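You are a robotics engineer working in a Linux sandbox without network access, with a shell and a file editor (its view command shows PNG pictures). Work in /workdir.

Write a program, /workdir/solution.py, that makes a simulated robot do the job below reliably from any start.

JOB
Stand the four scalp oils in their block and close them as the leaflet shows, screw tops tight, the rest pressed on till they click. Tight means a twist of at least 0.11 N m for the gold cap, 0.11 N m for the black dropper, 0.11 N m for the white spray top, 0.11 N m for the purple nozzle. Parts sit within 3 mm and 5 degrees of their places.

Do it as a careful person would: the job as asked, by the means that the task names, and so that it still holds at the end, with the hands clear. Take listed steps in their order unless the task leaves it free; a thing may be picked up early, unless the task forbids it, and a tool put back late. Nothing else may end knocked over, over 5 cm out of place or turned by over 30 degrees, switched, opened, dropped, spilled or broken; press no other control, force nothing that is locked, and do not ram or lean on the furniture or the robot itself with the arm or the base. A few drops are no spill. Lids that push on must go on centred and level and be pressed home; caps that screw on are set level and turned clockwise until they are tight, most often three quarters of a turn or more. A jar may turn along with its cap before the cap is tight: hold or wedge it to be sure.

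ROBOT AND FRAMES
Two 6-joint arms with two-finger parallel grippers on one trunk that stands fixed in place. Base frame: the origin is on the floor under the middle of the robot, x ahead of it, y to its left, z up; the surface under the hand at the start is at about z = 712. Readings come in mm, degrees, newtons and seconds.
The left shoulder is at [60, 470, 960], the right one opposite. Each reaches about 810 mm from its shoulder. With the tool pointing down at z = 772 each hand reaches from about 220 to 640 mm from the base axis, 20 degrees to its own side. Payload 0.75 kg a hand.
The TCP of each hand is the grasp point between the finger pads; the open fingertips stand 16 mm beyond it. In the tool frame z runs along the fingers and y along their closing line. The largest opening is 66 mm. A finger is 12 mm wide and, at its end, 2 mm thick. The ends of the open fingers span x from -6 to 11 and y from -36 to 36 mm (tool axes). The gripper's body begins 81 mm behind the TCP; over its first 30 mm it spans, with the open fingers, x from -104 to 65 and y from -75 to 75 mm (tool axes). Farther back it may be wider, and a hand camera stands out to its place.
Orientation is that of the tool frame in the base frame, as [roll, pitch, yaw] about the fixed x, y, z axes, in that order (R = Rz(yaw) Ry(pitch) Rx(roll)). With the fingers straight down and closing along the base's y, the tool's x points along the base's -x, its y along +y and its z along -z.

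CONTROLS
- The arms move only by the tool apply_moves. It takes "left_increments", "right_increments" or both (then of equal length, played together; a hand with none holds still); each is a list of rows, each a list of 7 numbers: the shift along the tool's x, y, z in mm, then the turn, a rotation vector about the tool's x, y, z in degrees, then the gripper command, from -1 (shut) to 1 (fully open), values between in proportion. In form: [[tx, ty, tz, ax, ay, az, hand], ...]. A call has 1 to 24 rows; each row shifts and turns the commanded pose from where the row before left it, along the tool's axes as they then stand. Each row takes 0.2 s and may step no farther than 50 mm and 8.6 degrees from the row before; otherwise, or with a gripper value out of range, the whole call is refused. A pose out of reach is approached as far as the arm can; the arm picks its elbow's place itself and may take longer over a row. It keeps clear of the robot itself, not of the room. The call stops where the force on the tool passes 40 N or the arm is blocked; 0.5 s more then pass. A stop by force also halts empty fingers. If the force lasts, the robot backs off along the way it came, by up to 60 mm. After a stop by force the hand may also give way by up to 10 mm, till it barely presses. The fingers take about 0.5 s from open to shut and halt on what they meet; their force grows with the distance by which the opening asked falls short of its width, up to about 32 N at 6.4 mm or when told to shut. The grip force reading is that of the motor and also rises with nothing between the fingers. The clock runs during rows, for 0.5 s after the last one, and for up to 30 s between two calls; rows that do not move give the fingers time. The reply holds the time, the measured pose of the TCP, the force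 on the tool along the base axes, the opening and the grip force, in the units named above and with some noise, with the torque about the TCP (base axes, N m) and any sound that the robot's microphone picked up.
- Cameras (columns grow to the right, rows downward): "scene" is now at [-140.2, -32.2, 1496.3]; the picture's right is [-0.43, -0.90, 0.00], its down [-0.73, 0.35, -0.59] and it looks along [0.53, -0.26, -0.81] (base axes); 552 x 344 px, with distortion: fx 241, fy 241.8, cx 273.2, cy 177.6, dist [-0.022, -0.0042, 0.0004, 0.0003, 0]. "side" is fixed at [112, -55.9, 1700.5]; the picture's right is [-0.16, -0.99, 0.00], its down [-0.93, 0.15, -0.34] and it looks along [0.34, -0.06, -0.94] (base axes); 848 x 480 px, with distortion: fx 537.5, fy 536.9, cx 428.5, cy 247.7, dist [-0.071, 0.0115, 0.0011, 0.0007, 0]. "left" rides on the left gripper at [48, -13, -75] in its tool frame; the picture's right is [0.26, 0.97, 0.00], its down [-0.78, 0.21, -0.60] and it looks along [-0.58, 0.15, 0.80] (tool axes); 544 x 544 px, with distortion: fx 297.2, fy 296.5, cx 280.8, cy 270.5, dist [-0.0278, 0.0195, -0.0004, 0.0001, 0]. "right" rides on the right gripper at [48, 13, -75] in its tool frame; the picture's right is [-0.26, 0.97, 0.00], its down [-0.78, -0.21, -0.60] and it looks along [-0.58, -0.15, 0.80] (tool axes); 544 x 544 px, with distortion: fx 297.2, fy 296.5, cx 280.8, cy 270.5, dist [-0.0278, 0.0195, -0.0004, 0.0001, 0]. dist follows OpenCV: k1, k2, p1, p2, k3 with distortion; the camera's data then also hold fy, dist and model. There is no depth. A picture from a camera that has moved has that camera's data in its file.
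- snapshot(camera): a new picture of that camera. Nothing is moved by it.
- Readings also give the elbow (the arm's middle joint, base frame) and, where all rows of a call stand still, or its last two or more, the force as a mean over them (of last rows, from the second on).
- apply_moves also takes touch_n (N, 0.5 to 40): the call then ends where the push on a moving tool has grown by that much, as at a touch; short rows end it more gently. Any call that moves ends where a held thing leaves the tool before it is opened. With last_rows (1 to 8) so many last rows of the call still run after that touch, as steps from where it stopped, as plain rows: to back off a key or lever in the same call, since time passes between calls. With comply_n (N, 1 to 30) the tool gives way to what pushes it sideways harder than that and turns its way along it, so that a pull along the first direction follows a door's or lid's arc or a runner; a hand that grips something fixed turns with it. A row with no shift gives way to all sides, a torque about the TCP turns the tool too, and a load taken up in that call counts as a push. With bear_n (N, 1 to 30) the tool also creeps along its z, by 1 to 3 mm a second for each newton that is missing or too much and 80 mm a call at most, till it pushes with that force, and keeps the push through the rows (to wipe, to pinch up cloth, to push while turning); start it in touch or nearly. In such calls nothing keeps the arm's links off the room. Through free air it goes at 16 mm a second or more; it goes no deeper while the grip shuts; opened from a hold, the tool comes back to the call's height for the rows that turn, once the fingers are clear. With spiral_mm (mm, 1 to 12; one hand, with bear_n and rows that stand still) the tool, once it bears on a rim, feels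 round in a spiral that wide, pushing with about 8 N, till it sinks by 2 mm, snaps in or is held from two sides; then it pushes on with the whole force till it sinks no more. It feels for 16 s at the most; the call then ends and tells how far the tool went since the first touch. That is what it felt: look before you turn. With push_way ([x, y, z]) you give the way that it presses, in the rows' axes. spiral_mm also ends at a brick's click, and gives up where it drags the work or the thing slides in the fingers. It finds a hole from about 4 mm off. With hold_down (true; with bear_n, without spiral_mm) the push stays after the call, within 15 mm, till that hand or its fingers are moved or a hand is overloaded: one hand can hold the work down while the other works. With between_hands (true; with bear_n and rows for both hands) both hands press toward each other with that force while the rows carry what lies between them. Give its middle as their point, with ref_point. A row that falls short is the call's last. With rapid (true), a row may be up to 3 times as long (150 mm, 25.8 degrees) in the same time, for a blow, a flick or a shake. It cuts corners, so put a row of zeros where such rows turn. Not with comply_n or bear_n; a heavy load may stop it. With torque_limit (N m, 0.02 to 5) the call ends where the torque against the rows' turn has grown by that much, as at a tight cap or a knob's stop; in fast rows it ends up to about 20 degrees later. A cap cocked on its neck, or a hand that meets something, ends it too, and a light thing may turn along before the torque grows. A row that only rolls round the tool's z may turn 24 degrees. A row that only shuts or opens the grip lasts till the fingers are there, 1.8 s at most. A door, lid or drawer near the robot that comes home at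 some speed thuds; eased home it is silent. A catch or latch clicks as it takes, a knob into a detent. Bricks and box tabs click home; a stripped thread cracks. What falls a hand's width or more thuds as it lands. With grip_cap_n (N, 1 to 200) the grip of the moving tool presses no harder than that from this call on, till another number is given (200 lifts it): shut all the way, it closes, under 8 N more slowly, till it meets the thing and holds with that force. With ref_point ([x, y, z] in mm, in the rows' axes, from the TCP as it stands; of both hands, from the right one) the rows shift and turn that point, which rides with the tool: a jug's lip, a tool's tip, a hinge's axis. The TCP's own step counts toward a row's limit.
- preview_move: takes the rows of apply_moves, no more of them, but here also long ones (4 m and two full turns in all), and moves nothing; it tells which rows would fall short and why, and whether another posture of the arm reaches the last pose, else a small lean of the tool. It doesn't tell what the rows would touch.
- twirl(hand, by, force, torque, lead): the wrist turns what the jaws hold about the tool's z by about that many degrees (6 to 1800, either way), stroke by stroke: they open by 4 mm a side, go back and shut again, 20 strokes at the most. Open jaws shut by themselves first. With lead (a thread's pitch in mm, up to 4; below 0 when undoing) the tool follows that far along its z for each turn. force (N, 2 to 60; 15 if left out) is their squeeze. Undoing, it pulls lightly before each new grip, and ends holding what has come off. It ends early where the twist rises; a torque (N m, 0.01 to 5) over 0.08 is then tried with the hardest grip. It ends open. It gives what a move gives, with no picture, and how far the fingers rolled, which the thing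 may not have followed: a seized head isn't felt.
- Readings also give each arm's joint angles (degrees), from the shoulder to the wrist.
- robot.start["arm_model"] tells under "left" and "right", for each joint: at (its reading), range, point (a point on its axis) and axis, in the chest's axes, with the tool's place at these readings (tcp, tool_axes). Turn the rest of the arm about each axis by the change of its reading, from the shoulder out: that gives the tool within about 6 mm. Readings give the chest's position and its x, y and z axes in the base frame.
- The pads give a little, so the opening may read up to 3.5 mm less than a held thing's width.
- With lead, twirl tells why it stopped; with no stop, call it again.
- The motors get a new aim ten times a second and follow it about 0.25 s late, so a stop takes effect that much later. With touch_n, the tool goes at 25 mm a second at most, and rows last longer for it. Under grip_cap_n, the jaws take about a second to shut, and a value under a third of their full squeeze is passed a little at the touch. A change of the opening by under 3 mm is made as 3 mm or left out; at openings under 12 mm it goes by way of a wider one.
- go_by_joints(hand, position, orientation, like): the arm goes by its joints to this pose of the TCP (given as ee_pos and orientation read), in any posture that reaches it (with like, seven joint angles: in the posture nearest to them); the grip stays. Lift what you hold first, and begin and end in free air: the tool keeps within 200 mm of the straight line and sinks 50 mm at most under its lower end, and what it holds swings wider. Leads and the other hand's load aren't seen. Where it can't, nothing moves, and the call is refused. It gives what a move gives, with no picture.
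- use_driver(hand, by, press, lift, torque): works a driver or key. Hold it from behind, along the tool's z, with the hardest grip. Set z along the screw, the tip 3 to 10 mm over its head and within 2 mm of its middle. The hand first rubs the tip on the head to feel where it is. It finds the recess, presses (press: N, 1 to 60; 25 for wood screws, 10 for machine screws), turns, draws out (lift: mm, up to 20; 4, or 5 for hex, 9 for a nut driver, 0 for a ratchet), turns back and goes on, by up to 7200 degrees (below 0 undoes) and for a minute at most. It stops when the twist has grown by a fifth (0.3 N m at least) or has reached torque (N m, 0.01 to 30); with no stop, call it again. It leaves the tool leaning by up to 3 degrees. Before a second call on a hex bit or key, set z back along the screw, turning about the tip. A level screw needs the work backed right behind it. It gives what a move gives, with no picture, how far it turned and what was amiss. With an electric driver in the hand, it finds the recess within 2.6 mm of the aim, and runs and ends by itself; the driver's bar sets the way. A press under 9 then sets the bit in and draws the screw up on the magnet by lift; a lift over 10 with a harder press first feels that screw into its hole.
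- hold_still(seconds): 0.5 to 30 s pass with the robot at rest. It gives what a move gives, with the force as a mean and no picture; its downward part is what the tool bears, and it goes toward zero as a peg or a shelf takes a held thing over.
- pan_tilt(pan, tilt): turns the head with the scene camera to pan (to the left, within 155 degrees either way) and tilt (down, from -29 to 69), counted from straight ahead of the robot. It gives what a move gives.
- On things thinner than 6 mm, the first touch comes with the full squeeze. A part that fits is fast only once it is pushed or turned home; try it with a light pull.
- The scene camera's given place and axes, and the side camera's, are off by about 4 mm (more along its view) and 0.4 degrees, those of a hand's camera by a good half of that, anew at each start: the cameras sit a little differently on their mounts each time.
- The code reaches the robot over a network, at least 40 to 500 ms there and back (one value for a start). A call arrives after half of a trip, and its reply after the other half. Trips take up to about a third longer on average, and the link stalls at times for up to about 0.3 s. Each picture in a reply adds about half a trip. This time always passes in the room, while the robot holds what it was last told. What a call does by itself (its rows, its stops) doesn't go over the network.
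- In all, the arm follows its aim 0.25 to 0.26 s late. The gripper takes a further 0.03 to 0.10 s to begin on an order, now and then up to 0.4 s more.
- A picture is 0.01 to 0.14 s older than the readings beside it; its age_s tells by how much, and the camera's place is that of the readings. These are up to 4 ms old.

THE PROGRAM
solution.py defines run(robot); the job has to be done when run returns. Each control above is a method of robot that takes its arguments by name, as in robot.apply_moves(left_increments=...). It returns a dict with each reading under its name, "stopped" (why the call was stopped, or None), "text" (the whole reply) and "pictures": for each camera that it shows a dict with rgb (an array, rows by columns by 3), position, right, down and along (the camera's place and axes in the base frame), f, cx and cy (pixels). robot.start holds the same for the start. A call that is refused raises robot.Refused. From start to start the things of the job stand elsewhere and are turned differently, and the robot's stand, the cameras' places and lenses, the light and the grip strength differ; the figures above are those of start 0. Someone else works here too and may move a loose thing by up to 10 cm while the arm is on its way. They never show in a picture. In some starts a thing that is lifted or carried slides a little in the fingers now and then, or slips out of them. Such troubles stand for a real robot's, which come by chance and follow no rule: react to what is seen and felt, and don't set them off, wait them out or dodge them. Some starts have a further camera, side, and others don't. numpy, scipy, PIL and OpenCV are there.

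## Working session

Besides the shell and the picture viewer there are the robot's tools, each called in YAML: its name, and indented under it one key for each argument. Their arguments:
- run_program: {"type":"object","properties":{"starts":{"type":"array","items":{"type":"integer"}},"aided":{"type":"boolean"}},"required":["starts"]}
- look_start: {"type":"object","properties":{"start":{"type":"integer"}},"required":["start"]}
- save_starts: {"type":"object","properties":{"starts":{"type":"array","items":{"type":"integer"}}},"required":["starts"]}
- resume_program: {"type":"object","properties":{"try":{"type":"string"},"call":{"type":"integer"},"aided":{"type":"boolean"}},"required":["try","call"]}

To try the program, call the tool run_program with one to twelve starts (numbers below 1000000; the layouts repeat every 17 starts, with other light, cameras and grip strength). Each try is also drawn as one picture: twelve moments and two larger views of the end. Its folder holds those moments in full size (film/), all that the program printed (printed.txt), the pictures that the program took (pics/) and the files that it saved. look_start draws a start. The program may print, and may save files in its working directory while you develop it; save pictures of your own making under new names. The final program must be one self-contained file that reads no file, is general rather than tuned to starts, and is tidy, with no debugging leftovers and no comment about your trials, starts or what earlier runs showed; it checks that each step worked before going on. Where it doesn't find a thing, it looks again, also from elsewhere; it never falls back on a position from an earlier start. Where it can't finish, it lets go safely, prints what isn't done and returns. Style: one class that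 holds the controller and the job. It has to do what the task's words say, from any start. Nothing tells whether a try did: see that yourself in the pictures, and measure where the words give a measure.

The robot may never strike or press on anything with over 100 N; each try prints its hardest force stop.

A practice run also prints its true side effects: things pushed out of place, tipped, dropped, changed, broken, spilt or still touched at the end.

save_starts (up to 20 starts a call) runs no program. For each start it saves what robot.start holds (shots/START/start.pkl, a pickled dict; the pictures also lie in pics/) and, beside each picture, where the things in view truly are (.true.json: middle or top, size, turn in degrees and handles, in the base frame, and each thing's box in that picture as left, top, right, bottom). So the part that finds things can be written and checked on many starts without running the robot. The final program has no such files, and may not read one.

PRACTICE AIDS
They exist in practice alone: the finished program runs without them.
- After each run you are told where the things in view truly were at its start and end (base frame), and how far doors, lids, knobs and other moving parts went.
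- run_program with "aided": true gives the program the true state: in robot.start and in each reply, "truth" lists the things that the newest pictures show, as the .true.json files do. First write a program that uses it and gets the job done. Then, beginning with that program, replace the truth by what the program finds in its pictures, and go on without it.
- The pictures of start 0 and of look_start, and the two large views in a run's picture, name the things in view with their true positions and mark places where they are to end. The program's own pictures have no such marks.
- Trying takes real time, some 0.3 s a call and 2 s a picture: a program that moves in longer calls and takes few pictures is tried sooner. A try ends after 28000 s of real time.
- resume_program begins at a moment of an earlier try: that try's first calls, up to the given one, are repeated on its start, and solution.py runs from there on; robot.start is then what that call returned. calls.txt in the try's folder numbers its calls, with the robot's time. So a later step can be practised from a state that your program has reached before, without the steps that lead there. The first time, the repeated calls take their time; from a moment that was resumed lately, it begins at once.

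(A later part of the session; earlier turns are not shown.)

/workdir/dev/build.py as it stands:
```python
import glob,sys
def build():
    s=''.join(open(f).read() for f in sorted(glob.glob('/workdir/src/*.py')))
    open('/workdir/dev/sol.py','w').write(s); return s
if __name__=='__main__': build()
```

```bash
cd /workdir; cp tmp/c_block_old.py src/c_block.py; python3 dev/build.py; wc -l src/*.py dev/sol.py; cat src/o_act.py
```

```text
   176 src/a_geometry.py
    71 src/b_gripper.py
   214 src/c_block.py
   187 src/d_parts.py
   273 src/e_finding.py
   234 src/m_robot.py
   330 src/n_plan.py
   247 src/o_act.py
   233 src/p_close.py
  1965 dev/sol.py
  3930 total

    # ------------------------------------------------------------ picking and placing

    def grip(self, hand, gap):
        self.play(hand, [], gap=gap, rest=2)

    def hover(self, grasp):
        """The tool's pose before and after a grasp."""
        return shift(0, 0, 35) @ grasp @ shift(0, 0, -25)

    def refit(self, part, pictures):
        """Measures a resting part afresh; fails if it isn't there in the last picture."""
        known = (part, part.pose, SPREAD[part.state], self.obstacles(part))
        last = fit_part(pictures[-1:], *known, reaches=(7, 3, 2), doubt=0.5)
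        if last.support < 0.8:
            last = max(last, fit_part(pictures[-1:], *known, reaches=(14, 7, 3, 2)), key=lambda fit: fit.support)
        if last.sight > 0.4:
            moved = norm(middle_of(part, last.pose) - middle_of(part))
            if last.support < 0.45 or moved > (10 if len(pictures) == 1 else 5):
                self.forget(part)
                raise Failed(f'the {part.name} is not where it was')
            part.pose = fit_part(pictures, *known, reaches=(5, 3, 2), doubt=0.5, start=last.pose).pose

    def pick(self, part, move):
        hand, way = move.hand, move.hold
        arm, rise = self.arms[hand], self.rise_of(part)
        self.travel(hand, self.solve_joints(hand, self.hover(part.pose @ move.grasp)), gap=OPEN)
        pictures = [self.look(hand)]
        self.refit(part, pictures)
        self.check_around(pictures[0])
        for height, pace in ((20, 15), (0, 7)):
            self.slide(hand, shift(0, 0, height) @ part.pose @ move.grasp, pace, gap=way.width + 12)
            self.trim(hand, 0.4)
            pictures.append(self.look(hand))
            self.refit(part, pictures)
        tool = part.pose @ move.grasp
        self.settle(hand, tool)
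        self.grip(hand, way.width - part.squeeze)
        gap = self.reply[hand + '_finger_gap']
        if not way.width - min(4.5, part.squeeze - 1.5) < gap < way.width + 2:
            self.forget(part)
            raise Failed(f'the {part.name} was not gripped')
        pose = in_fingers(inverse(self.tool(hand)) @ part.pose, move.grasp)
        arm.load = Record(part=part, hold=way, pose=pose, taken=pose, upright=part.pose[2, 2] > 0.5, views=[],
                          origin=(part.pose, part.state), spread='held', least_gap=gap - min(2.5, 0.6 * (gap - arm.gap)))
        part.state = 'held'
        self.slide(hand, shift(0, 0, rise) @ tool, pace=10)

    def look_at_load(self, hand):
        """Measures how the part sits in the fingers; gives the picture, with the part masked out."""
        load, picture = self.arms[hand].load, self.look(hand)
        view = Record(**{**vars(picture), 'camera': inverse(picture.tool) @ picture.camera})
        stay = fit_held([view], load, load.taken, load.spread, load.pose)
        if stay.support < 0.7:
            down = unit(-picture.tool[2, :3] * [1, 0, 1])
            slides = [shift(down * way) @ PADS @ turn('y', angle * DEG) @ inverse(PADS) @ load.pose
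                      for way in (0, 4, 8, 13, -4) for angle in (0, -12, 12, -26, 26)]
            slid = max((fit_held([view], load, pose, 'slid', pose) for pose in slides), key=lambda fit: fit.support)
            if slid.support > max(stay.support + 0.2, 0.55):
                load.pose = slid.pose
                self.loosen(load)
        load.views = load.views[-3:] + [view]
        load.pose = fit_held(load.views, load, load.taken, load.spread, load.pose).pose
        mask = np.ones(picture.clear.shape, np.uint8)
        for solid in load.part.pieces:
            fill_hull(mask, project(picture, apply(picture.tool @ load.pose, solid.points)), 0)
        picture.clear = picture.clear * cv2.erode(mask, np.ones((11, 11)))
        return picture

    @staticmethod
    def loosen(load):
        """Notes that the part may have moved in the fingers."""
        load.taken, load.spread, load.views = load.pose, 'slid', []

    def easiest(self, hand, places, rise, extra=0.0):
        """Of the places for the held part, the one that suits the arm best, and its cost."""
        load = self.arms[hand].load
        tools = np.array(places) @ inverse(load.pose)
        costs = self.posture_cost(hand, tools, load.hold.width + 12, self.obstacles(), rise)
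        costs += extra + 0.5 * norm(self.solve_joints(hand, tools) - self.arms[hand].goal)
        return costs.argmin(), costs.min()

    def check_reach(self, hand, place):
        """Fails if the arm cannot put the held part on the place as it now sits in the fingers."""
        load = self.arms[hand].load
        tool = place @ inverse(load.pose)
        room = clearance(apply(tool, gripper_points(load.hold.width)), self.obstacles())
        if room < 0 or joint_room(self.solve_joints(hand, tool)) < -DEG:
            raise Failed(f'the {load.part.name} has slid in the fingers')

    def bring(self, hand, place, rise):
        """Carries the held part to that far above the place."""
        self.travel(hand, self.solve_joints(hand, shift(0, 0, rise) @ place @ inverse(self.arms[hand].load.pose)))

    def poise(self, hand, place, height, tolerance):
        """Holds the part's foot still at that height over the place."""
        load = self.arms[hand].load
        tool = shift(0, 0, height) @ place @ inverse(load.pose)
        self.slide(hand, tool, pace=10, rest=0)
        foot = load.part.low if height > -load.part.low else 0
        self.settle(hand, tool, (load.pose @ [0, 0, foot, 1])[:3], tolerance)

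    def height_over(self, hand, place):
        return (self.tool(hand) @ self.arms[hand].load.pose - place)[2, 3]

    def sink(self, hand, place, heights):
        """Lowers the held part to each height over the place in turn; False where something holds it up."""
        for k, height in enumerate(heights):
            self.slide(hand, shift(0, 0, height) @ place @ inverse(self.arms[hand].load.pose), pace=4, rest=0)
            if self.height_over(hand, place) > height + (2.2 if k else 1.4):
                return False
        return True

    def release(self, hand, state):
        arm = self.arms[hand]
        load, arm.load = arm.load, None
        load.part.pose, load.part.state = self.tool(hand) @ load.pose, state
        arm.goal, arm.way = self.joints(hand), np.zeros(6)
        self.move(hand, [arm.goal], rest=0)
        self.grip(hand, load.hold.width + 12)
        self.withdraw(hand)

    def withdraw(self, hand):
        """Lifts the open fingers off a part."""
        tool = self.tool(hand)
        self.slide(hand, shift(0, 0, 20) @ tool, pace=10, rest=0)
        self.slide(hand, self.hover(tool), pace=10)

    def put_down(self, hand, place, state):
        """Sets the held part down on the table or back in the stand."""
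        part = self.arms[hand].load.part
        self.bring(hand, place, 30 - part.low * (state == 'racked'))
        self.look_at_load(hand)
        self.check_reach(hand, place)
        if state == 'racked':
            self.poise(hand, place, 4 - part.low, 0.7)
        self.poise(hand, place, 5, 1.5)
        self.sink(hand, place, (1.5, -1, -3.5))
        self.release(hand, state)
        part.pose = place

    def free_hand(self, hand):
        """Puts what the hand holds on a free spot, or back where it came from."""
        load = self.arms[hand].load
        part, options = load.part, [load.origin] if load.origin[1] != 'set' else []
        self.look_at_load(hand)
        for (x, y, _), state in itertools.product(self.free_spots(self.obstacles()), part.rests):
            if state == 'standing' or not (part.period == 90 and load.upright):
                options += [(pose @ turn('z', spin), state) for pose in resting_poses(part, state, x, y, TABLE)[::2]
                            for spin in np.arange(0, 360, 90 if part.period == 90 else 30 if state == 'lying' else 360) * DEG]
        lying = np.array([state == 'lying' for _, state in options])
        best, cost = self.easiest(hand, [pose for pose, _ in options], 50, 4.0 * lying * part.plain)
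        if not np.isfinite(cost):
            raise Failed(f'no place was found for the {part.name}')
        self.put_down(hand, *options[best])

    # ------------------------------------------------------------ setting parts on

    def seat_of(self, part):
        """Where the part rests once it is set on."""
        base = self.block if part.seat.on is None else self.parts[part.seat.on].pose
        return base @ shift(0, part.seat.aside, part.seat.rest)

    def measure_seat(self, part, pictures):
        """The part's seat as the pictures show it, measured on each thing under it in turn."""
        if part.seat.on is None:
            below = fit_pocket(pictures, self.block, part.seat.aside, self.obstacles(part)[1:])
            return below @ shift(0, part.seat.aside, part.seat.rest)
        base = self.parts[part.seat.on]
        guess = self.measure_seat(base, pictures) @ shift(0, 0, base.seat.home - base.seat.rest)
        fit = fit_part(pictures, base, guess, SPREAD['set'], self.obstacles(base), reaches=(6, 3, 2), slack=0)
        return (fit.pose if fit.support > 0.3 else guess) @ shift(0, 0, part.seat.rest)

    def side_views(self, hand, picture, place):
        """Two tool poses beside the present one from which the camera sees the place past the held part."""
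        part, moves = self.arms[hand].load.part, np.r_[CIRCLE * 30, CIRCLE * 16]
        rim = place[:3, 3] + UP * (part.seat.gates[0] + part.low) + np.r_[CIRCLE * 12, CIRCLE * 22 - 14 * UP]
        poses = shift(moves) @ picture.tool
        seen = sample(picture.clear, project(picture, rim, shift(moves) @ picture.camera)).mean(1) + 0.1
        free = clearance(apply(poses, self.carried_points(hand)), self.obstacles()) > 6
        worth = seen * free * (joint_room(self.solve_joints(hand, poses)) > 2 * DEG)
        first = (worth * norm(moves) ** 0.3).argmax()
        second = (worth * norm(moves - moves[first]) ** 0.5).argmax()
        return [poses[k] for k in (first, second) if worth[k] > 0]

    def aim_at_seat(self, hand, pictures, place):
        """Looks again at the held part and its seat; gives the place measured afresh, turned as before."""
        part = self.arms[hand].load.part
        pictures.append(self.look_at_load(hand))
        del pictures[3:-2]
        measured = self.measure_seat(part, pictures)
        yaw = wrap(step_of(measured @ inverse(place))[5], 90 * DEG) if part.period == 90 else 0.0
        place = shift(measured[:3, 3]) @ turn('z', yaw) @ shift(-place[:3, 3]) @ place
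        self.check_reach(hand, place)
        return place

    def feel_in(self, hand, place, height):
        """Circles the held part with a light push on an edge; gives the place under it if it drops to the height."""
        load = self.arms[hand].load
        ring = np.r_[CIRCLE, CIRCLE] * np.interp(np.arange(24), (0, 11, 17, 23), (1, 2.2, 2.2, 0))[:, None]
        self.move(hand, self.solve_joints(hand, shift(ring + height * UP) @ place @ inverse(load.pose)), rest=0)
        x, y, z = (self.tool(hand) @ load.pose - place)[:3, 3]
        return shift(x, y, 0) @ place if z < height + 1.5 else None

    def pass_gate(self, hand, pictures, place, gate):
        """Lowers the held part past an edge, after the last one to its rest; where it catches, it tries round about."""
        load = self.arms[hand].load
        heights, last = gate - np.array([2.2, 4.5]), gate == load.part.seat.gates[-1]
        if last:
            heights = np.r_[heights, np.arange(gate - 8, 2, -6)]
        for k in range(load.part.tries):
            self.poise(hand, place, gate + 4.5, 2)
            place = self.aim_at_seat(hand, pictures, place)
            spot = shift((k > 1) * min(0.4 + k / 5, 2) * vector(np.cos(2.4 * k), np.sin(2.4 * k), 0)) @ place
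            self.poise(hand, spot, gate + 2.5, 0.6 if last else 1.5)
            if self.sink(hand, spot, heights):
                return spot
            if last and self.height_over(hand, spot) > gate - 2.5:
                spot = self.feel_in(hand, spot, gate - 3.8)
                if spot is not None and self.sink(hand, spot, heights[1:]):
                    return spot
            self.loosen(load)
        raise self.mishap(hand, f'the {load.part.name} would not go on')

    def insert(self, hand):
        """Sets the held part on its seat, presses it home if it is one that clicks, and lets go."""
        part = self.arms[hand].load.part
        gates, places = part.seat.gates, self.seat_of(part) @ turn('z', np.arange(0, 360, max(part.period, 5)) * DEG)
        best, cost = self.easiest(hand, places, part.seat.rise)
        if not cost < 25:
            raise Failed(f'the {part.name} is held badly for its place')
        self.bring(hand, places[best], part.seat.rise)
        pictures, self.clicked = [self.look_at_load(hand)], False
        for pose in self.side_views(hand, pictures[0], places[best]):
            self.slide(hand, pose)
            pictures.append(self.look_at_load(hand))
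        place = self.aim_at_seat(hand, pictures, places[best])
        self.poise(hand, place, part.seat.rise - 4, 3)
        for gate in gates:
            place = self.pass_gate(hand, pictures, place, gate)
        self.sink(hand, place, (0.5, -2))
        self.look_at_load(hand)
        if self.height_over(hand, place) > min(gates[-1] / 2, 4.5):
            raise Failed(f'the {part.name} did not go all the way down')
        self.press(hand, part.seat.forces)
        self.release(hand, 'set')
        part.pose = self.seat_of(part)
```

```bash
cd /workdir; cat src/p_close.py; cat tmp/blk.py
```

```text
    # ------------------------------------------------------------ screwing and pressing

    def plan_strokes(self, part, leans=range(-60, 61, 10)):
        """The hand, the grasp and the angles about the cap's axis for the longest easy stroke."""
        way, obstacles, best = part.holds[0], self.obstacles(part), None
        angles = np.arange(0, -720, -7.5) * DEG
        for hand, grasp in itertools.product(HANDS, grasps_of(part)):
            if grasp.hold is not way or grasp.past < max(way.pasts) or round(grasp.lean / DEG) not in leans:
                continue
            poses = part.pose @ turn('z', angles) @ grasp.poses[0]
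            q = self.solve_joints(hand, poses)
            costs = self.posture_cost(hand, poses, way.width + 10, obstacles, 30)
            costs[1:][np.abs(np.diff(q, axis=0)).max(1) > 25 * DEG] = np.inf
            for count in (5, 7, 9, 13, 17, 23):
                windows = np.lib.stride_tricks.sliding_window_view(costs, count).max(1)
                score = windows.min() + 25 / (count - 1) + 3 * abs(grasp.lean)
                if best is None or score < best.score:
                    first = windows.argmin()
                    best = Record(score=score, hand=hand, hold=way, lean=grasp.lean, grasp=grasp.poses[0],
                                  angles=angles[first:first + count])
        if not np.isfinite(best.score):
            raise Failed(f'no way was found to turn the {part.name}')
        return best

    def seated_height(self, part, pictures):
        """The part's pose on its seat and how far above home it is; fails if it isn't there."""
        rest = self.measure_seat(part, pictures)
        fits = [fit_part(pictures, part, rest @ shift(0, 0, z), (0.7, 0.7, 4, DEG, DEG, 3 * DEG), self.obstacles(part),
                         reaches=(7, 4, 2)) for z in (0, part.seat.home - part.seat.rest, 7)]
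        fit = max(fits, key=lambda fit: fit.support)
        if fit.sight > 0.3 and fit.support < 0.35:
            self.forget(part)
            raise Failed(f'the {part.name} is not on its place')
        return fit.pose, (inverse(rest) @ fit.pose)[2, 3] + part.seat.rest - part.seat.home

    def screw(self, part):
        """Turns the cap clockwise, stroke by stroke, until the twist stops two strokes in a row, and draws it up."""
        move = self.plan_strokes(part)
        hand, width = move.hand, move.hold.width
        poses = part.pose @ turn('z', move.angles) @ move.grasp
        self.travel(hand, self.solve_joints(hand, self.hover(poses[0])), gap=OPEN)
        pose, _ = self.seated_height(part, [self.look(hand)])
        poses = shift((pose - part.pose)[:3, 3]) @ poses
        goals = self.solve_joints(hand, poses)
        self.slide(hand, shift(0, 0, 20) @ poses[0], gap=width + 12, rest=0)
        self.slide(hand, poses[0], pace=7, rest=0)
        stops, twist, friction = 0, 0.0, None
        for _ in range(int(640 * DEG / np.ptp(move.angles)) + 7):
            self.settle(hand, poses[0], tolerance=1.3, tries=2)
            if stops >= 2 and friction is None:
                friction = self.turn_slowly(hand, goals)
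                self.turn_back(hand, goals, width)
            self.grip(hand, width - part.squeeze)
            if self.reply[hand + '_finger_gap'] < width - 4.5:
                self.forget(part)
                raise Failed(f'the {part.name} was not gripped')
            if stops >= 2:
                twist, stops = np.sort(self.turn_slowly(hand, goals) - friction)[-3], 1
            else:
                stopped = self.play(hand, goals[1:], push=3, torque_limit=(0.08, TIGHT + 0.01)[stops], rest=0)
                stops = stops + 1 if stopped and 'torque' in stopped else 0
            self.turn_back(hand, goals, width)
            if twist >= TIGHT:
                break
        self.withdraw(hand)
        if twist < TIGHT:
            raise Failed(f'the {part.name} did not get tight')

    def turn_slowly(self, hand, goals):
        """Turns 30 degrees in small steps and gives the twist after each; on a tight cap the pads slide."""
        twists = []
        for goal in np.stack([(goals[:4] + goals[1:5]) / 2, goals[1:5]], 1).reshape(-1, 6):
            self.move(hand, [goal], push=3, rest=0)
            twists.append(self.reply[hand + '_torque'][2])
        return np.array(twists)

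    def turn_back(self, hand, goals, width):
        """Opens the fingers and goes back to the start of the stroke."""
        self.grip(hand, width + 10)
        back = goals[norm(goals - self.joints(hand)).argmin()::-1]
        self.move(hand, np.r_[back[:-1:2], back[-1:]], rest=0)

    def press(self, hand, forces):
        """Pushes down, harder each time, until there is a click or the fingers slide."""
        arm, tool = self.arms[hand], self.tool(hand)
        q = self.solve_joints(hand, tool)
        for force in forces:
            if self.clicked or norm((tool - self.tool(hand))[:3, 3]) > 5:
                break
            arm.goal, arm.way = q, np.clip((self.solve_joints(hand, shift(0, 0, -1) @ tool) - q) / (0.03 * DEG), -1, 1)
            if self.play(hand, [q], push=force, rest=2):
                break

    def push_home(self, part):
        """Presses the part on its seat with the fingertips until it clicks."""
        gap, top = 0.57 * part.holds[0].width, part.pieces[0].points[:, 2].max()
        lean, heading = (angles * DEG for angles in grid(range(-60, 61, 10), range(0, 360, 15)))
        corner = np.clip(lean / (20 * DEG), -1, 1) * PAD_HALF
        poses = part.pose @ tool_pose(top * UP, heading, lean) @ shift(-PAD_X - corner, 0, -TIP)
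        costs = np.array([self.posture_cost(hand, poses, gap, self.obstacles(part), 30) + 3 * abs(lean) for hand in HANDS])
        h, k = np.unravel_index(costs.argmin(), costs.shape)
        hand = HANDS[h]
        if not np.isfinite(costs[h, k]):
            raise Failed(f'no way was found to press the {part.name}')
        self.travel(hand, self.solve_joints(hand, self.hover(poses[k])), gap=OPEN)
        pose, height = self.seated_height(part, [self.look(hand)])
        if height > 4.5:
            raise Failed(f'the {part.name} is not level on its place')
        tool = shift((pose - part.pose)[:3, 3]) @ poses[k]
        self.slide(hand, shift(0, 0, 15) @ tool, gap=gap, rest=3)
        self.slide(hand, shift(0, 0, 5) @ tool, pace=5, rest=0)
        self.settle(hand, shift(0, 0, 5) @ tool, (0, 0, TIP), 0.7)
        self.slide(hand, shift(0, 0, -2) @ tool, pace=4)
        self.press(hand, part.seat.forces)
        self.slide(hand, self.hover(tool), pace=10)
        if not self.clicked:
            raise Failed(f'the {part.name} did not click')

    # ------------------------------------------------------------ the job

    def inspect(self, part):
        """Looks at the part on its seat from two sides; fails unless it is home."""
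        middle = middle_of(part, self.seat_of(part)) + UP * (20 if part.seat.on is None else 0)
        pictures = [self.look_at(middle, 170, (-0.7, side, 0.7), part) for side in (0.4, -0.4)]
        _, height = self.seated_height(part, pictures)
        if height > 2.5:
            raise Failed(f'the {part.name} stands {height:.1f} mm too high')

    def transfer(self, part, later=None):
        """Takes the part to its seat, or to a place on the table from which that goes better."""
        move = self.plan(part, self.goal_of(part), part.seat.rise, later)
        self.pick(part, move)
        if move.state == 'set':
            self.insert(move.hand)
        else:
            self.put_down(move.hand, move.place, move.state)

    def goal_of(self, part):
        """Where the part will be set on, once all under it is home."""
        base = self.parts.get(part.seat.on)
        below = self.block if base is None else self.goal_of(base) @ shift(0, 0, base.seat.home - base.seat.rest)
        return below @ shift(0, part.seat.aside, part.seat.rest)

    def home_of(self, part):
        return self.goal_of(part) @ shift(0, 0, part.seat.home - part.seat.rest)

    def fetch_early(self, part):
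        """Moves the part to an open place if the filled block would stand in the way of taking it."""
        parts = list(self.parts.values())
        earlier = parts[:[other is part for other in parts].index(True)]
        later = self.obstacles(part, *earlier) + [thing for other in earlier for thing in solids(other, self.home_of(other))]
        now = self.reach_cost(part, self.obstacles(part))
        if part.state != 'racked' and self.reach_cost(part, later) > max(now + 1, 3):
            self.transfer(part, later)

    def mount(self, part):
        """Does the leaflet's step for the part and checks it."""
        for _ in range(4):
            if part.state != 'set':
                self.transfer(part)
        if part.state != 'set':
            raise Failed(f'the {part.name} did not get to its place')
        if part.seat.on is not None and not part.seat.forces:
            self.screw(part)
        if part.seat.forces and not self.clicked:
            self.push_home(part)
        self.inspect(part)
        part.pose, part.done = self.home_of(part), True

    def make_safe(self):
        """Brings the working hand out from among the things, and empties it."""
        hand = self.active
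        if hand is None:
            return
        arm = self.arms[hand]
        if arm.load is None:
            self.grip(hand, min(max(arm.gap, self.reply[hand + '_finger_gap'] + 8), OPEN))
        arm.goal = self.joints(hand)
        rise = 50 - (arm.load.part.low if arm.load else 0)
        path = self.line_path(hand, shift(0, 0, rise) @ self.tool(hand), 10)
        if joint_room(path).min() < -2 * DEG:
            path = self.joint_path(hand, arm.goal, self.raised(hand, arm.goal, rise), 12)
        self.play(hand, path)
        if arm.load is not None:
            part = arm.load.part
            self.free_hand(hand)
            if part.plain:
                self.forget(part)

    def persist(self, step, *arguments):
        """Does a step; after a failure it frees the hand, finds what is missing and tries again."""
        for attempt in range(8):
            try:
                if attempt:
                    self.make_safe()
                    self.find_missing()
                return step(*arguments)
            except (Failed, self.robot.Refused) as trouble:
                print(f'{self.reply["time_s"]:.0f} s: {trouble}')
        raise GivenUp('a step failed too often')

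    def prepare(self):
        for hand in HANDS:
            self.park(hand)
        for hand in HANDS:
            if self.arms[hand].table is None:
                self.learn_arm(hand)

    def assemble(self):
        self.prepare()
        self.persist(self.find_missing)
        for part in self.parts.values():
            self.persist(self.fetch_early, part)
        for part in self.parts.values():
            self.persist(self.mount, part)

    def work(self):
        try:
            self.assemble()
        except (Failed, GivenUp, self.robot.Refused) as trouble:
            print('Stopped:', trouble)
        for step in (self.make_safe, lambda: self.active and self.park(self.active)):
            try:
                step()
            except (Failed, self.robot.Refused) as trouble:
                print('While clearing the hands:', trouble)
        left = [part.name for part in self.parts.values() if not part.done]
        print('Not done: ' + ', '.join(left) if left else 'All four oils stand closed in their block.')


def run(robot):
    OilSet(robot).work()
import sys; sys.path.insert(0,'/workdir/tmp')
from seat_eval import *
def block_support(picture, block, obstacles):
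    pixels, normals = edge_normals(picture, inverse(block) @ picture.camera, BLOCK_EDGES.points, BLOCK_EDGES.tangents, BLOCK_EDGES.outward)
    seen = (sample(picture.clear, pixels) > 0.99) & ~hidden(apply(block, BLOCK_EDGES.points + 2 * UP), picture.camera[:3, 3], obstacles)
    values, offsets = cross_lines(picture.lab, pixels, normals, 9)
    slope = norm((values[:, 2:] - values[:, :-2])*[1,2,2]); near=np.abs(offsets[1:-1])<=2
    good=slope[:,near].max(1)>np.maximum(0.5*slope.max(1),1.5)
    return seen.sum(), good[seen].mean() if seen.any() else 1
R={0:[],1:[],2:[]}; rng=np.random.default_rng(0)
for run in sys.argv[1:]:
    S=shots(run)
    for n,d in S.items():
        if d['block'] is None or not d['stage'].startswith(('set','screw','push','inspect')) or n%2: continue
        p=P(d) if d['load'] else pic(d); s=world(d)
        for moved in (0,1):
            M=shift(rng.uniform(30,100)*CIRCLE[rng.integers(12)]) if moved else np.eye(4)
            if moved:
                s.block=M@s.block
                for q in s.parts.values():
                    if q.state=='set': q.pose=M@q.pose
            obs=s.obstacles()[1:]
            c,g=block_support(p,s.block,obs)
            if c>=25: R[moved].append((round(g,2),c,run[-2:],n,d['stage']))
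for k in (0,1):
    g=np.array([x[0] for x in R[k]]); print(k,len(g),np.percentile(g,[0,1,5,25,50,75,95,99,100]).round(2))
print(sorted(R[0])[:12])
```

```bash
cd /workdir; cat src/a_geometry.py src/b_gripper.py src/c_block.py
```

```text
"""Stands four scalp oils in their block and closes them as the leaflet shows.

Lengths are in mm and angles in radians; a pose is a 4 x 4 matrix in the base frame.
"""
import itertools
from types import SimpleNamespace as Record

import cv2
import numpy as np
from scipy import ndimage
from scipy.spatial.transform import Rotation

DEG = np.pi / 180
UP = np.array([0.0, 0.0, 1.0])
TABLE = 712.0


# ---------------------------------------------------------------- geometry

def unit(v):
    return v / np.maximum(np.linalg.norm(v, axis=-1, keepdims=True), 1e-9)


def norm(v):
    return np.linalg.norm(v, axis=-1)


def vector(*parts):
    return np.stack(np.broadcast_arrays(*parts), -1).astype(float)


def shift(x, y=None, z=None):
    """Translations, from vectors or from their three parts."""
    p = np.asarray(x, float) if y is None else vector(x, y, z)
    pose = np.tile(np.eye(4), p.shape[:-1] + (1, 1))
    pose[..., :3, 3] = p
    return pose


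def turn(axis, angle):
    """Rotations about the axis 'x', 'y' or 'z'."""
    i, j = {'x': (1, 2), 'y': (2, 0), 'z': (0, 1)}[axis]
    pose = np.tile(np.eye(4), np.shape(angle) + (1, 1))
    pose[..., i, i] = pose[..., j, j] = np.cos(angle)
    pose[..., j, i] = np.sin(angle)
    pose[..., i, j] = -np.sin(angle)
    return pose


def pose_of(step):
    """The pose for a shift followed by a rotation vector, six numbers in all."""
    pose = shift(step[:3])
    pose[:3, :3] = cv2.Rodrigues(np.array(step[3:], float))[0]
    return pose


def step_of(pose):
    return np.r_[pose[:3, 3], Rotation.from_matrix(pose[:3, :3]).as_rotvec()]


def inverse(pose):
    return np.linalg.inv(pose)


def apply(pose, points):
    return points @ np.swapaxes(pose[..., :3, :3], -1, -2) + pose[..., None, :3, 3]


def angle_between(a, b):
    return np.arccos(np.clip((unit(a) * unit(b)).sum(-1), -1, 1))


def wrap(angle, period=2 * np.pi):
    return (angle + period / 2) % period - period / 2


CIRCLE = vector(np.cos(np.arange(12) * 30 * DEG), np.sin(np.arange(12) * 30 * DEG), 0)


def grid(*axes):
    """All combinations of the given values, one flat array for each axis."""
    return [a.ravel() for a in np.meshgrid(*axes, indexing='ij')]


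def between(start, end, count):
    """Poses on the straight way from start (left out) to end."""
    spin = step_of(inverse(start) @ end) * [0, 0, 0, 1, 1, 1]
    return np.array([shift((end - start)[:3, 3] * k) @ start @ pose_of(spin * k)
                     for k in np.arange(1, count + 1) / count])


def tool_pose(point, heading, lean=0.0, roll=0.0):
    """Fingers down, their tips swung out along the heading by lean, the hand camera at the back."""
    return shift(point) @ turn('z', heading) @ turn('y', np.pi - lean) @ turn('z', roll)


# ---------------------------------------------------------------- the arms

HANDS = ('left', 'right')
SIDE = {'left': 1, 'right': -1}
SHOULDER = {hand: np.array([60, 470 * SIDE[hand], 960.0]) for hand in HANDS}
JOINT_SIGN = {'left': np.array([-1, 1, 1, -1, 1, -1]), 'right': np.ones(6)}
UPPER_ARM, ELBOW_OFFSET, FOREARM, HAND_LENGTH = 305.85, 11.227 * DEG, 300.0, 199.75
JOINT_LOW = np.array([-150, -100, 24, -165, 12, -172]) * DEG
JOINT_HIGH = np.array([150, 66, 168, 165, 123, 172]) * DEG
JOINT_GIVE = np.array([0.15, 0.154, 0.144, 0.7, 0.3, 0.7]) * DEG  # per N m
JOINT_FRICTION = np.array([0.15, 0.19, 0.17, 0.11, 0.21, 0.14]) * DEG
GEAR_LOSS = np.array([0.3, 0.58, 0.55, 0.0, 0.2, 0.0])  # friction that grows with the load
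CAMERA_MOUNT = {hand: shift(47.7, -12.6 * SIDE[hand], -75.3) @ turn('z', (90 - 14.83 * SIDE[hand]) * DEG)
                @ turn('x', -36.65 * DEG) for hand in HANDS}

# How far an arm may differ from its readings: joint zeros, the arm's foot, the camera's seat.
ERROR_SPREAD = np.r_[[4 * DEG] * 6, [6] * 3, [1 * DEG] * 3, [4] * 3, [0.25 * DEG] * 3]


def joint_frames(q):
    """The frames of the six joints and of the tool, seen from the shoulder."""
    links = (turn('z', q[..., 0]),
             turn('y', q[..., 1] + ELBOW_OFFSET),
             shift(0, 0, UPPER_ARM) @ turn('y', q[..., 2] - ELBOW_OFFSET - np.pi / 2),
             turn('x', q[..., 3]),
             shift(FOREARM, 0, 0) @ turn('y', q[..., 4]),
             turn('x', q[..., 5]),
             shift(HAND_LENGTH, 0, 0) @ turn('y', np.pi / 2))
    return list(itertools.accumulate(links, np.matmul))


def arm_foot(hand, error):
    return shift(SHOULDER[hand]) @ pose_of(error[6:12])


def tool_at(hand, q, error=np.zeros(18)):
    return arm_foot(hand, error) @ joint_frames(q + error[:6])[-1]


def joints_for(hand, pose, error=np.zeros(18)):
    """The joint readings that put the tool at the pose; the elbow is straight where it is too far."""
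    pose = inverse(arm_foot(hand, error)) @ pose
    x, y, z = np.moveaxis(pose[..., :3, 3] - pose[..., :3, 2] * HAND_LENGTH, -1, 0)
    waist = np.arctan2(y, x)
    cosine = (x * x + y * y + z * z - UPPER_ARM ** 2 - FOREARM ** 2) / (2 * UPPER_ARM * FOREARM)
    bend = np.arccos(np.clip(cosine, -1, 1))
    pitch = np.arctan2(np.hypot(x, y), z) - np.arctan2(FOREARM * np.sin(bend), UPPER_ARM + FOREARM * np.cos(bend))
    m = turn('y', np.pi / 2 - pitch - bend) @ turn('z', -waist) @ pose @ turn('y', -np.pi / 2)
    return vector(waist, pitch - ELBOW_OFFSET, bend + ELBOW_OFFSET, np.arctan2(m[..., 1, 0], -m[..., 2, 0]),
                  np.arccos(np.clip(m[..., 0, 0], -1, 1)), np.arctan2(m[..., 0, 1], m[..., 0, 2])) - error[:6]


def joint_room(q):
    """How far the joints are from the nearest limit; below zero they are beyond it."""
    return np.minimum(q - JOINT_LOW, JOINT_HIGH - q).min(-1)


def jacobian(q):
    """The tool's shift and turn for each joint's turn, a column for each joint."""
    frames = joint_frames(q)
    axes = np.array([frame[:3, k] for frame, k in zip(frames, (2, 1, 1, 0, 1, 0))])
    arms = np.array([(frames[-1] - frame)[:3, 3] for frame in frames[:6]])
    return np.c_[np.cross(axes, arms), axes].T


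def gravity_torques(q):
    frames = joint_frames(q)
    weights = ((1, 7.8, (0, 0, 214)), (2, 3.1, (105, 0, 0)), (3, 4.0, (251, 0, 0)),
               (4, 1.1, (47, 0, 0)), (5, 5.9, (100, 0, 10)))
    torques = np.zeros(6)
    for link, weight, centre in weights:
        centre = apply(frames[link], np.array([centre]))[0]
        for j, k in enumerate((2, 1, 1, 0, 1, 0)[:link + 1]):
            torques[j] += np.cross(centre - frames[j][:3, 3], -UP) @ frames[j][:3, k] * weight / 1000
    return torques


def heading_to(hand, point):
    away = np.asarray(point) - SHOULDER[hand]
    return np.arctan2(away[..., 1], away[..., 0])


# ---------------------------------------------------------------- the gripper and what it may hit

OPEN = 66.0


def box_points(xs, ys, zs, pitch=22):
    """Points on the faces of a box."""
    axes = [np.linspace(low, high, int(np.ceil((high - low) / pitch)) + 1) for low, high in (xs, ys, zs)]
    points = vector(*grid(*axes))
    return points[((points == points.min(0)) | (points == points.max(0))).any(1)]


GRIPPER_BODY = np.concatenate([box_points((-25, 25), (-76, 76), (-97, -73), 26),
                               box_points((38, 65), (-26, 26), (-92, -69), 27),
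                               box_points((-112, -60), (-23, 23), (-140, -93), 27),
                               box_points((-27, 27), (-27, 27), (-230, -130), 54)])


def gripper_points(gap):
    """Points on the outside of the gripper, in the tool frame."""
    z = np.array([16, 8, 0, -8, -18, -30, -42, -55, -70])
    levels = (-70, -55, -14, 0, 16)
    back, front, thick = (np.interp(z, levels, v) for v in
                          ((-28, -28, -11, -6, -1.4), (31, 31, 16, 12, 8.4), (30, 27, 14, 8, 1.5)))
    fingers = [vector(x, side * (gap / 2 + y), z) for side in (-1, 1)
               for x, y in ((back, 0), (front, 0), (back / 2 + 1, thick), (front / 2 + 1, thick))]
    return np.concatenate(fingers + [GRIPPER_BODY])


def box(pose, size, radius=0.0):
    """An obstacle around the pose's origin; radius rounds its edges along z."""
    return Record(into=inverse(pose), centre=pose[:3, 3], half=np.asarray(size, float) / 2, radius=radius, field=None)


def cloud(points, cell=8.0):
    """An obstacle made of measured points, as a table of distances; stray points are left out."""
    corner, shape = np.array([100.0, -900.0, TABLE]), (120, 200, 45)
    counts, _ = np.histogramdd((points - corner) / cell, shape, [(0, n) for n in shape])
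    filled = (counts > 0) & (ndimage.uniform_filter(counts, 3) * 27 > 7.5)
    filled[-1, 0, 0] = True
    return Record(corner=corner, cell=cell, field=np.float32(ndimage.distance_transform_edt(~filled) * cell - cell))


def clearance(points, obstacles, limit=50.0):
    """The least distance of each set of points from the obstacles, up to the limit."""
    flat = points.reshape(-1, 3)
    least, (x, y, z) = np.full(len(flat), limit), flat.T.copy()
    for thing in obstacles:
        if thing.field is not None:
            cells = np.clip(((flat - thing.corner) / thing.cell).astype(int), 0, np.subtract(thing.field.shape, 1))
            least = np.minimum(least, thing.field[tuple(cells.T)])
            continue
        reach = np.abs(thing.into[:3, :3].T) @ thing.half + limit
        near = np.flatnonzero(z < thing.centre[2] + reach[2])
        near = near[(np.abs(x[near] - thing.centre[0]) < reach[0]) & (np.abs(y[near] - thing.centre[1]) < reach[1])]
        if len(near):
            beyond = np.abs(apply(thing.into, flat[near])) - thing.half + [thing.radius, thing.radius, 0]
            aside = norm(np.maximum(beyond[:, :2], 0)) + np.minimum(beyond[:, :2].max(1), 0) - thing.radius
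            beyond = vector(aside, beyond[:, 2])
            least[near] = np.minimum(least[near], norm(np.maximum(beyond, 0)) + np.minimum(beyond.max(1), 0))
    return least.reshape(points.shape[:-1]).min(-1)


def view_poses(hand, target, distances, leans, rolls=range(-180, 180, 30), headings=(0,), above=16):
    """Tool poses from which the hand camera sees the target, that many degrees above its axis."""
    distance, lean, roll, heading = grid(distances, leans, rolls, headings)
    poses = tool_pose(target, heading_to(hand, target) + heading * DEG, lean * DEG, roll * DEG)
    sight = CAMERA_MOUNT[hand] @ turn('x', above * DEG) @ shift(0, 0, distance)
    return poses @ shift(-sight[:, :3, 3])


# ---------------------------------------------------------------- pictures

def project(picture, points, camera=None):
    local = apply(inverse(picture.camera if camera is None else camera), points)
    return local[..., :2] / np.maximum(local[..., 2:], 1.0) * picture.focus + picture.centre


def rays(picture, pixels):
    flat = (np.asarray(pixels) - picture.centre) / picture.focus
    return unit(vector(flat[..., 0], flat[..., 1], 1) @ picture.camera[:3, :3].T)


def on_level(picture, pixels, z):
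    """Where the pixels' rays meet the level z."""
    eye, ray = picture.camera[:3, 3], rays(picture, pixels)
    return eye + ray * (z - eye[2]) / np.minimum(ray[..., 2:], -1e-3)


def sample(image, pixels):
    """The image's values at a row or a table of pixel places; zero outside."""
    places = np.asarray(pixels, np.float32).reshape(len(pixels), -1, 2)
    values = cv2.remap(image, places[..., 0], places[..., 1], cv2.INTER_LINEAR)
    return values.reshape(np.shape(pixels)[:-1] + image.shape[2:])


def fill_hull(mask, pixels, value):
    hull = cv2.convexHull(np.clip(pixels, -5000, 5000).astype(np.float32))
    cv2.fillConvexPoly(mask, np.round(hull * 16).astype(np.int32), value, shift=4)


def edge_normals(picture, camera, points, tangents, outward):
    """The pixels of edge points and the unit normals there, turned to the outward side."""
    pixels = project(picture, points, camera)
    along = unit(project(picture, points + tangents * 0.2, camera) - pixels)
    normals = vector(-along[:, 1], along[:, 0])
    sides = ((project(picture, points + outward * 0.2, camera) - pixels) * normals).sum(1)
    return pixels, normals * np.sign(sides)[:, None]


def cross_lines(image, pixels, normals, reach):
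    """The image along each normal, in half pixels, and the offsets of those samples."""
    offsets = np.arange(-reach, reach + 0.1, 0.5)
    lines = pixels[:, None] + normals[:, None] * offsets[:, None]
    aside = vector(-normals[:, 1], normals[:, 0])[:, None]
    return sum(sample(image, lines + aside * k) for k in (-1.5, 0, 1.5)) / 3, offsets


def strongest(score, offsets):
    """Each line's peak, the nearer one preferred: its offset to a fraction of a pixel and its height."""
    k = np.clip((score * np.exp(-0.5 * (offsets / offsets[-1]) ** 2)).argmax(1), 1, len(offsets) - 2)
    before, peak, after = (score[np.arange(len(k)), k + d] for d in (-1, 0, 1))
    return offsets[k] + 0.5 * np.clip(0.5 * (before - after) / np.minimum(before - 2 * peak + after, -1e-6), -1, 1), peak


def find_edges(picture, camera, model, reach, seen=None):
    """Matches a model's edge points to the picture. Edges marked dark are darker on their outward side."""
    pixels, normals = edge_normals(picture, camera, model.points, model.tangents, model.outward)
    values, offsets = cross_lines(picture.lab, pixels, normals, reach + 1)
    slope = values[:, 2:] - values[:, :-2]
    offset, height = strongest(np.where(model.dark[:, None], -slope[..., 0], norm(slope * [1, 2, 2])), offsets[1:-1])
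    good = (height > 1) & (sample(picture.clear if seen is None else seen, pixels) > 0.99)
    return Record(points=model.points[good], pixels=(pixels + normals * offset[:, None])[good], normals=normals[good])


def misses(picture, camera, edges):
    """How far the matched edge points lie from their edges, in pixels."""
    return ((project(picture, edges.points, camera) - edges.pixels) * edges.normals).sum(1)


def solve(residuals, start, scales, spread=None, softness=0.5, rounds=6, trust=1.0, slack=0.0):
    """Gauss-Newton steps that discount outliers; spread ties the unknowns to zero, with slack less so from afar."""
    x, scales = np.array(start, float), np.asarray(scales, float)
    for _ in range(rounds):
        r, pull = residuals(x), 1 / np.hypot(1e3 * scales if spread is None else spread, slack * x)
        slopes = np.array([(residuals(x + d) - r) * 1e3 for d in np.diag(scales * 1e-3)]).T
        weights = np.sqrt(trust / (softness ** 2 + r ** 2))
        x += scales * np.linalg.lstsq(np.r_[slopes * weights[:, None], np.diag(pull * scales)],
                                      -np.r_[r * weights, pull * x], rcond=None)[0]
    return x


def edge_model(lines):
    """Edge points from lines given as (start, end, outward direction, dark, number of points)."""
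    rows = [(np.add(a, np.subtract(b, a) * (k + 0.5) / count), unit(np.subtract(b, a)), outward, dark)
            for a, b, outward, dark, count in lines for k in range(count)]
    points, tangents, outward, dark = map(np.array, zip(*rows))
    return Record(points=points, tangents=tangents, outward=outward, dark=dark)


def finger_edges(gap):
    """The fingertips' outline as the hand's own camera sees it, in the tool frame."""
    lines = []
    for s in (-1, 1):
        y = s * gap / 2
        lines += [((-1.8, y, 14), (-5.6, y, -4), (1, 0, 0), True, 10),
                  ((8.85, y + s * 2.0, 14), (14.4, y + s * 14.05, -14), (-1, 0, 0), True, 12),
                  ((-0.5, y, 16), (7.5, y, 16), (0, s, -0.2), True, 8)]
    return edge_model(lines)


def finger_corners(gap, side):
    """The corners of one finger, in the tool frame."""
    levels = ((16, -1.4, 8.4, 1.5), (0, -6, 12, 8), (-14, -11, 16, 14), (-55, -28, 31, 27))
    return np.array([(x, side * (gap / 2 + y), z) for z, back, front, thick in levels
                     for x in (back, front) for y in (0, thick)])


# ---------------------------------------------------------------- the block

BLOCK_SIZE = np.array([72.0, 264.0, 34.0])
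POCKETS = {'brown': (96, 28.5), 'blue': (34, 35.5), 'green': (-30, 39.5), 'pink': (-96, 43.5)}


def block_edges():
    """The rim of the block's top and its pockets, from the middle of the top."""
    rectangles = [(0, BLOCK_SIZE[:2] / 2, False)] + [(y, (width / 2, width / 2), True) for y, width in POCKETS.values()]
    lines = []
    for y, half, pocket in rectangles:
        for out in np.array([(1, 0, 0), (0, 1, 0), (-1, 0, 0), (0, -1, 0)]):
            middle = [0, y, -1.3 if pocket else 0] + out * [*half, 0]
            along = np.cross(UP, out) * [half[0] - 2, half[1] - 2, 0]
            lines.append((middle - along, middle + along, -out if pocket else out, pocket,
                          8 if pocket else int(norm(along) / 3)))
    return edge_model(lines)


BLOCK_EDGES = block_edges()


def match_block(picture, near, reach, yaws, scale=2.0):
    """Searches a view from above for the block's pockets; gives the score and the block's pose."""
    half = int(reach / scale) + 75
    y, x = np.mgrid[-half:half + 1, -half:half + 1] * scale
    level = TABLE + BLOCK_SIZE[2]
    pixels = project(picture, vector(near[0] + x, near[1] + y, level))
    light = cv2.GaussianBlur(np.log(sample(picture.lab[..., 0], pixels) + 5), (0, 0), 1.0)
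    slope = vector(cv2.Sobel(light, -1, 1, 0), cv2.Sobel(light, -1, 0, 1))
    slope *= cv2.erode(sample(picture.clear, pixels), np.ones((7, 7)))[..., None] / (norm(slope)[..., None] + 0.25)
    slope = cv2.GaussianBlur(slope.astype(np.float32), (0, 0), 1.0)
    points, outward = BLOCK_EDGES.points[BLOCK_EDGES.dark], BLOCK_EDGES.outward[BLOCK_EDGES.dark]
    best = (-1.0, None)
    for yaw, size in itertools.product(yaws, (0.93, 0.965, 1.0, 1.035, 1.07)):
        spots = np.round(apply(turn('z', yaw), points)[:, :2] * size / scale).astype(int) + 75
        span = 2 * (half - 75) + 1
        score = -sum(slope[v:v + span, u:u + span] @ n for (u, v), n in
                     zip(spots, apply(turn('z', yaw), outward)[:, :2].astype(np.float32))) / len(spots)
        v, u = np.unravel_index(score.argmax(), score.shape)
        if score[v, u] > best[0]:
            spot = np.add(near[:2], (np.array([u, v]) - half + 75) * scale)
            best = (score[v, u], shift(*spot, level) @ turn('z', yaw) @ np.diag([size, size, 1, 1]))
    return best


def fit_block(picture, guess):
    """The block's edges in the picture, from a rough pose; None where they don't fit."""
    points = BLOCK_EDGES.points
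    wanted = project(picture, apply(guess, points))
    start = inverse(shift(guess[:3, 3]) @ turn('z', np.arctan2(guess[1, 0], guess[0, 0]))) @ picture.camera
    scales = [1, 1, 1, DEG, DEG, DEG]
    x = solve(lambda x: (project(picture, points, pose_of(x) @ start) - wanted).ravel(), np.zeros(6), scales)
    for reach in (7, 5, 4, 3, 2):
        edges = find_edges(picture, pose_of(x) @ start, BLOCK_EDGES, reach)
        if len(edges.points) < 90:
            return None
        x = solve(lambda x: misses(picture, pose_of(x) @ start, edges), x, scales,
                  [50, 50, 50, 6 * DEG, 6 * DEG, 6 * DEG], reach / 4, 3)
    edges.error = np.median(np.abs(misses(picture, pose_of(x) @ start, edges)))
    edges.camera = pose_of(x) @ start
    return edges if edges.error < 0.45 else None


def read_pose(reply, hand):
    pose = shift(reply[hand + '_ee_pos'])
    pose[:3, :3] = Rotation.from_euler('xyz', reply[hand + '_orientation'], degrees=True).as_matrix()
    return pose


def read_joints(reply, hand):
    """The joint readings, sharpened by the finer reading of the tool's pose."""
    q = np.array(reply[hand + '_joint angles'])[[0, 1, 3, 4, 5, 6]] * JOINT_SIGN[hand] * DEG
    seen, model = read_pose(reply, hand), tool_at(hand, q)
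    off = np.r_[(seen - model)[:3, 3], step_of(seen @ inverse(model))[3:]]
    weights = np.array([10, 10, 10, 2000, 2000, 2000])
    return q + np.linalg.lstsq(np.r_[jacobian(q) * weights[:, None], np.eye(6) * 1000],
                               np.r_[off * weights, np.zeros(6)], rcond=None)[0]


def true_camera(picture, error):
    """Where the camera really was, given the arm's errors."""
    hand, q = picture.hand, picture.joints
    tool = tool_at(hand, q, error) @ picture.rest
    return tool @ pose_of(error[12:]) @ CAMERA_MOUNT[hand]


def make_picture(raw, reply, hand, error):
    """A hand camera's picture without distortion, with its pose and the part that the fingers leave clear."""
    matrix = np.array([[raw['f'], 0, raw['cx']], [0, raw['fy'], raw['cy']], [0, 0, 1]])
    maps = cv2.initUndistortRectifyMap(matrix, np.array(raw['dist']), None, matrix, raw['rgb'].shape[1::-1], cv2.CV_32F)
    rgb = cv2.remap(raw['rgb'], *maps, cv2.INTER_CUBIC, borderMode=cv2.BORDER_REPLICATE)
    told = shift(raw['position'])
    told[:3, :3] = Rotation.from_matrix(np.stack([raw['right'], raw['down'], raw['along']], 1)).as_matrix()
    q = read_joints(reply, hand)
    picture = Record(hand=hand, joints=q, rest=inverse(tool_at(hand, q)) @ told @ inverse(CAMERA_MOUNT[hand]),
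                     gap=reply[hand + '_finger_gap'], focus=np.diag(matrix)[:2], centre=matrix[:2, 2], rgb=rgb,
                     lab=cv2.GaussianBlur(cv2.cvtColor(rgb / np.float32(255), cv2.COLOR_RGB2Lab), (0, 0), 0.7))
    picture.camera, picture.tool = true_camera(picture, error), tool_at(hand, q, error) @ picture.rest
    clear = np.zeros(rgb.shape[:2], np.uint8)
    clear[3:-3, 3:-3] = 1
    for side in (-1, 1):
        fill_hull(clear, project(picture, finger_corners(picture.gap, side), pose_of(error[12:]) @ CAMERA_MOUNT[hand]), 0)
    picture.clear = cv2.erode(clear, np.ones((7, 7))).astype(np.float32)
    return picture
```

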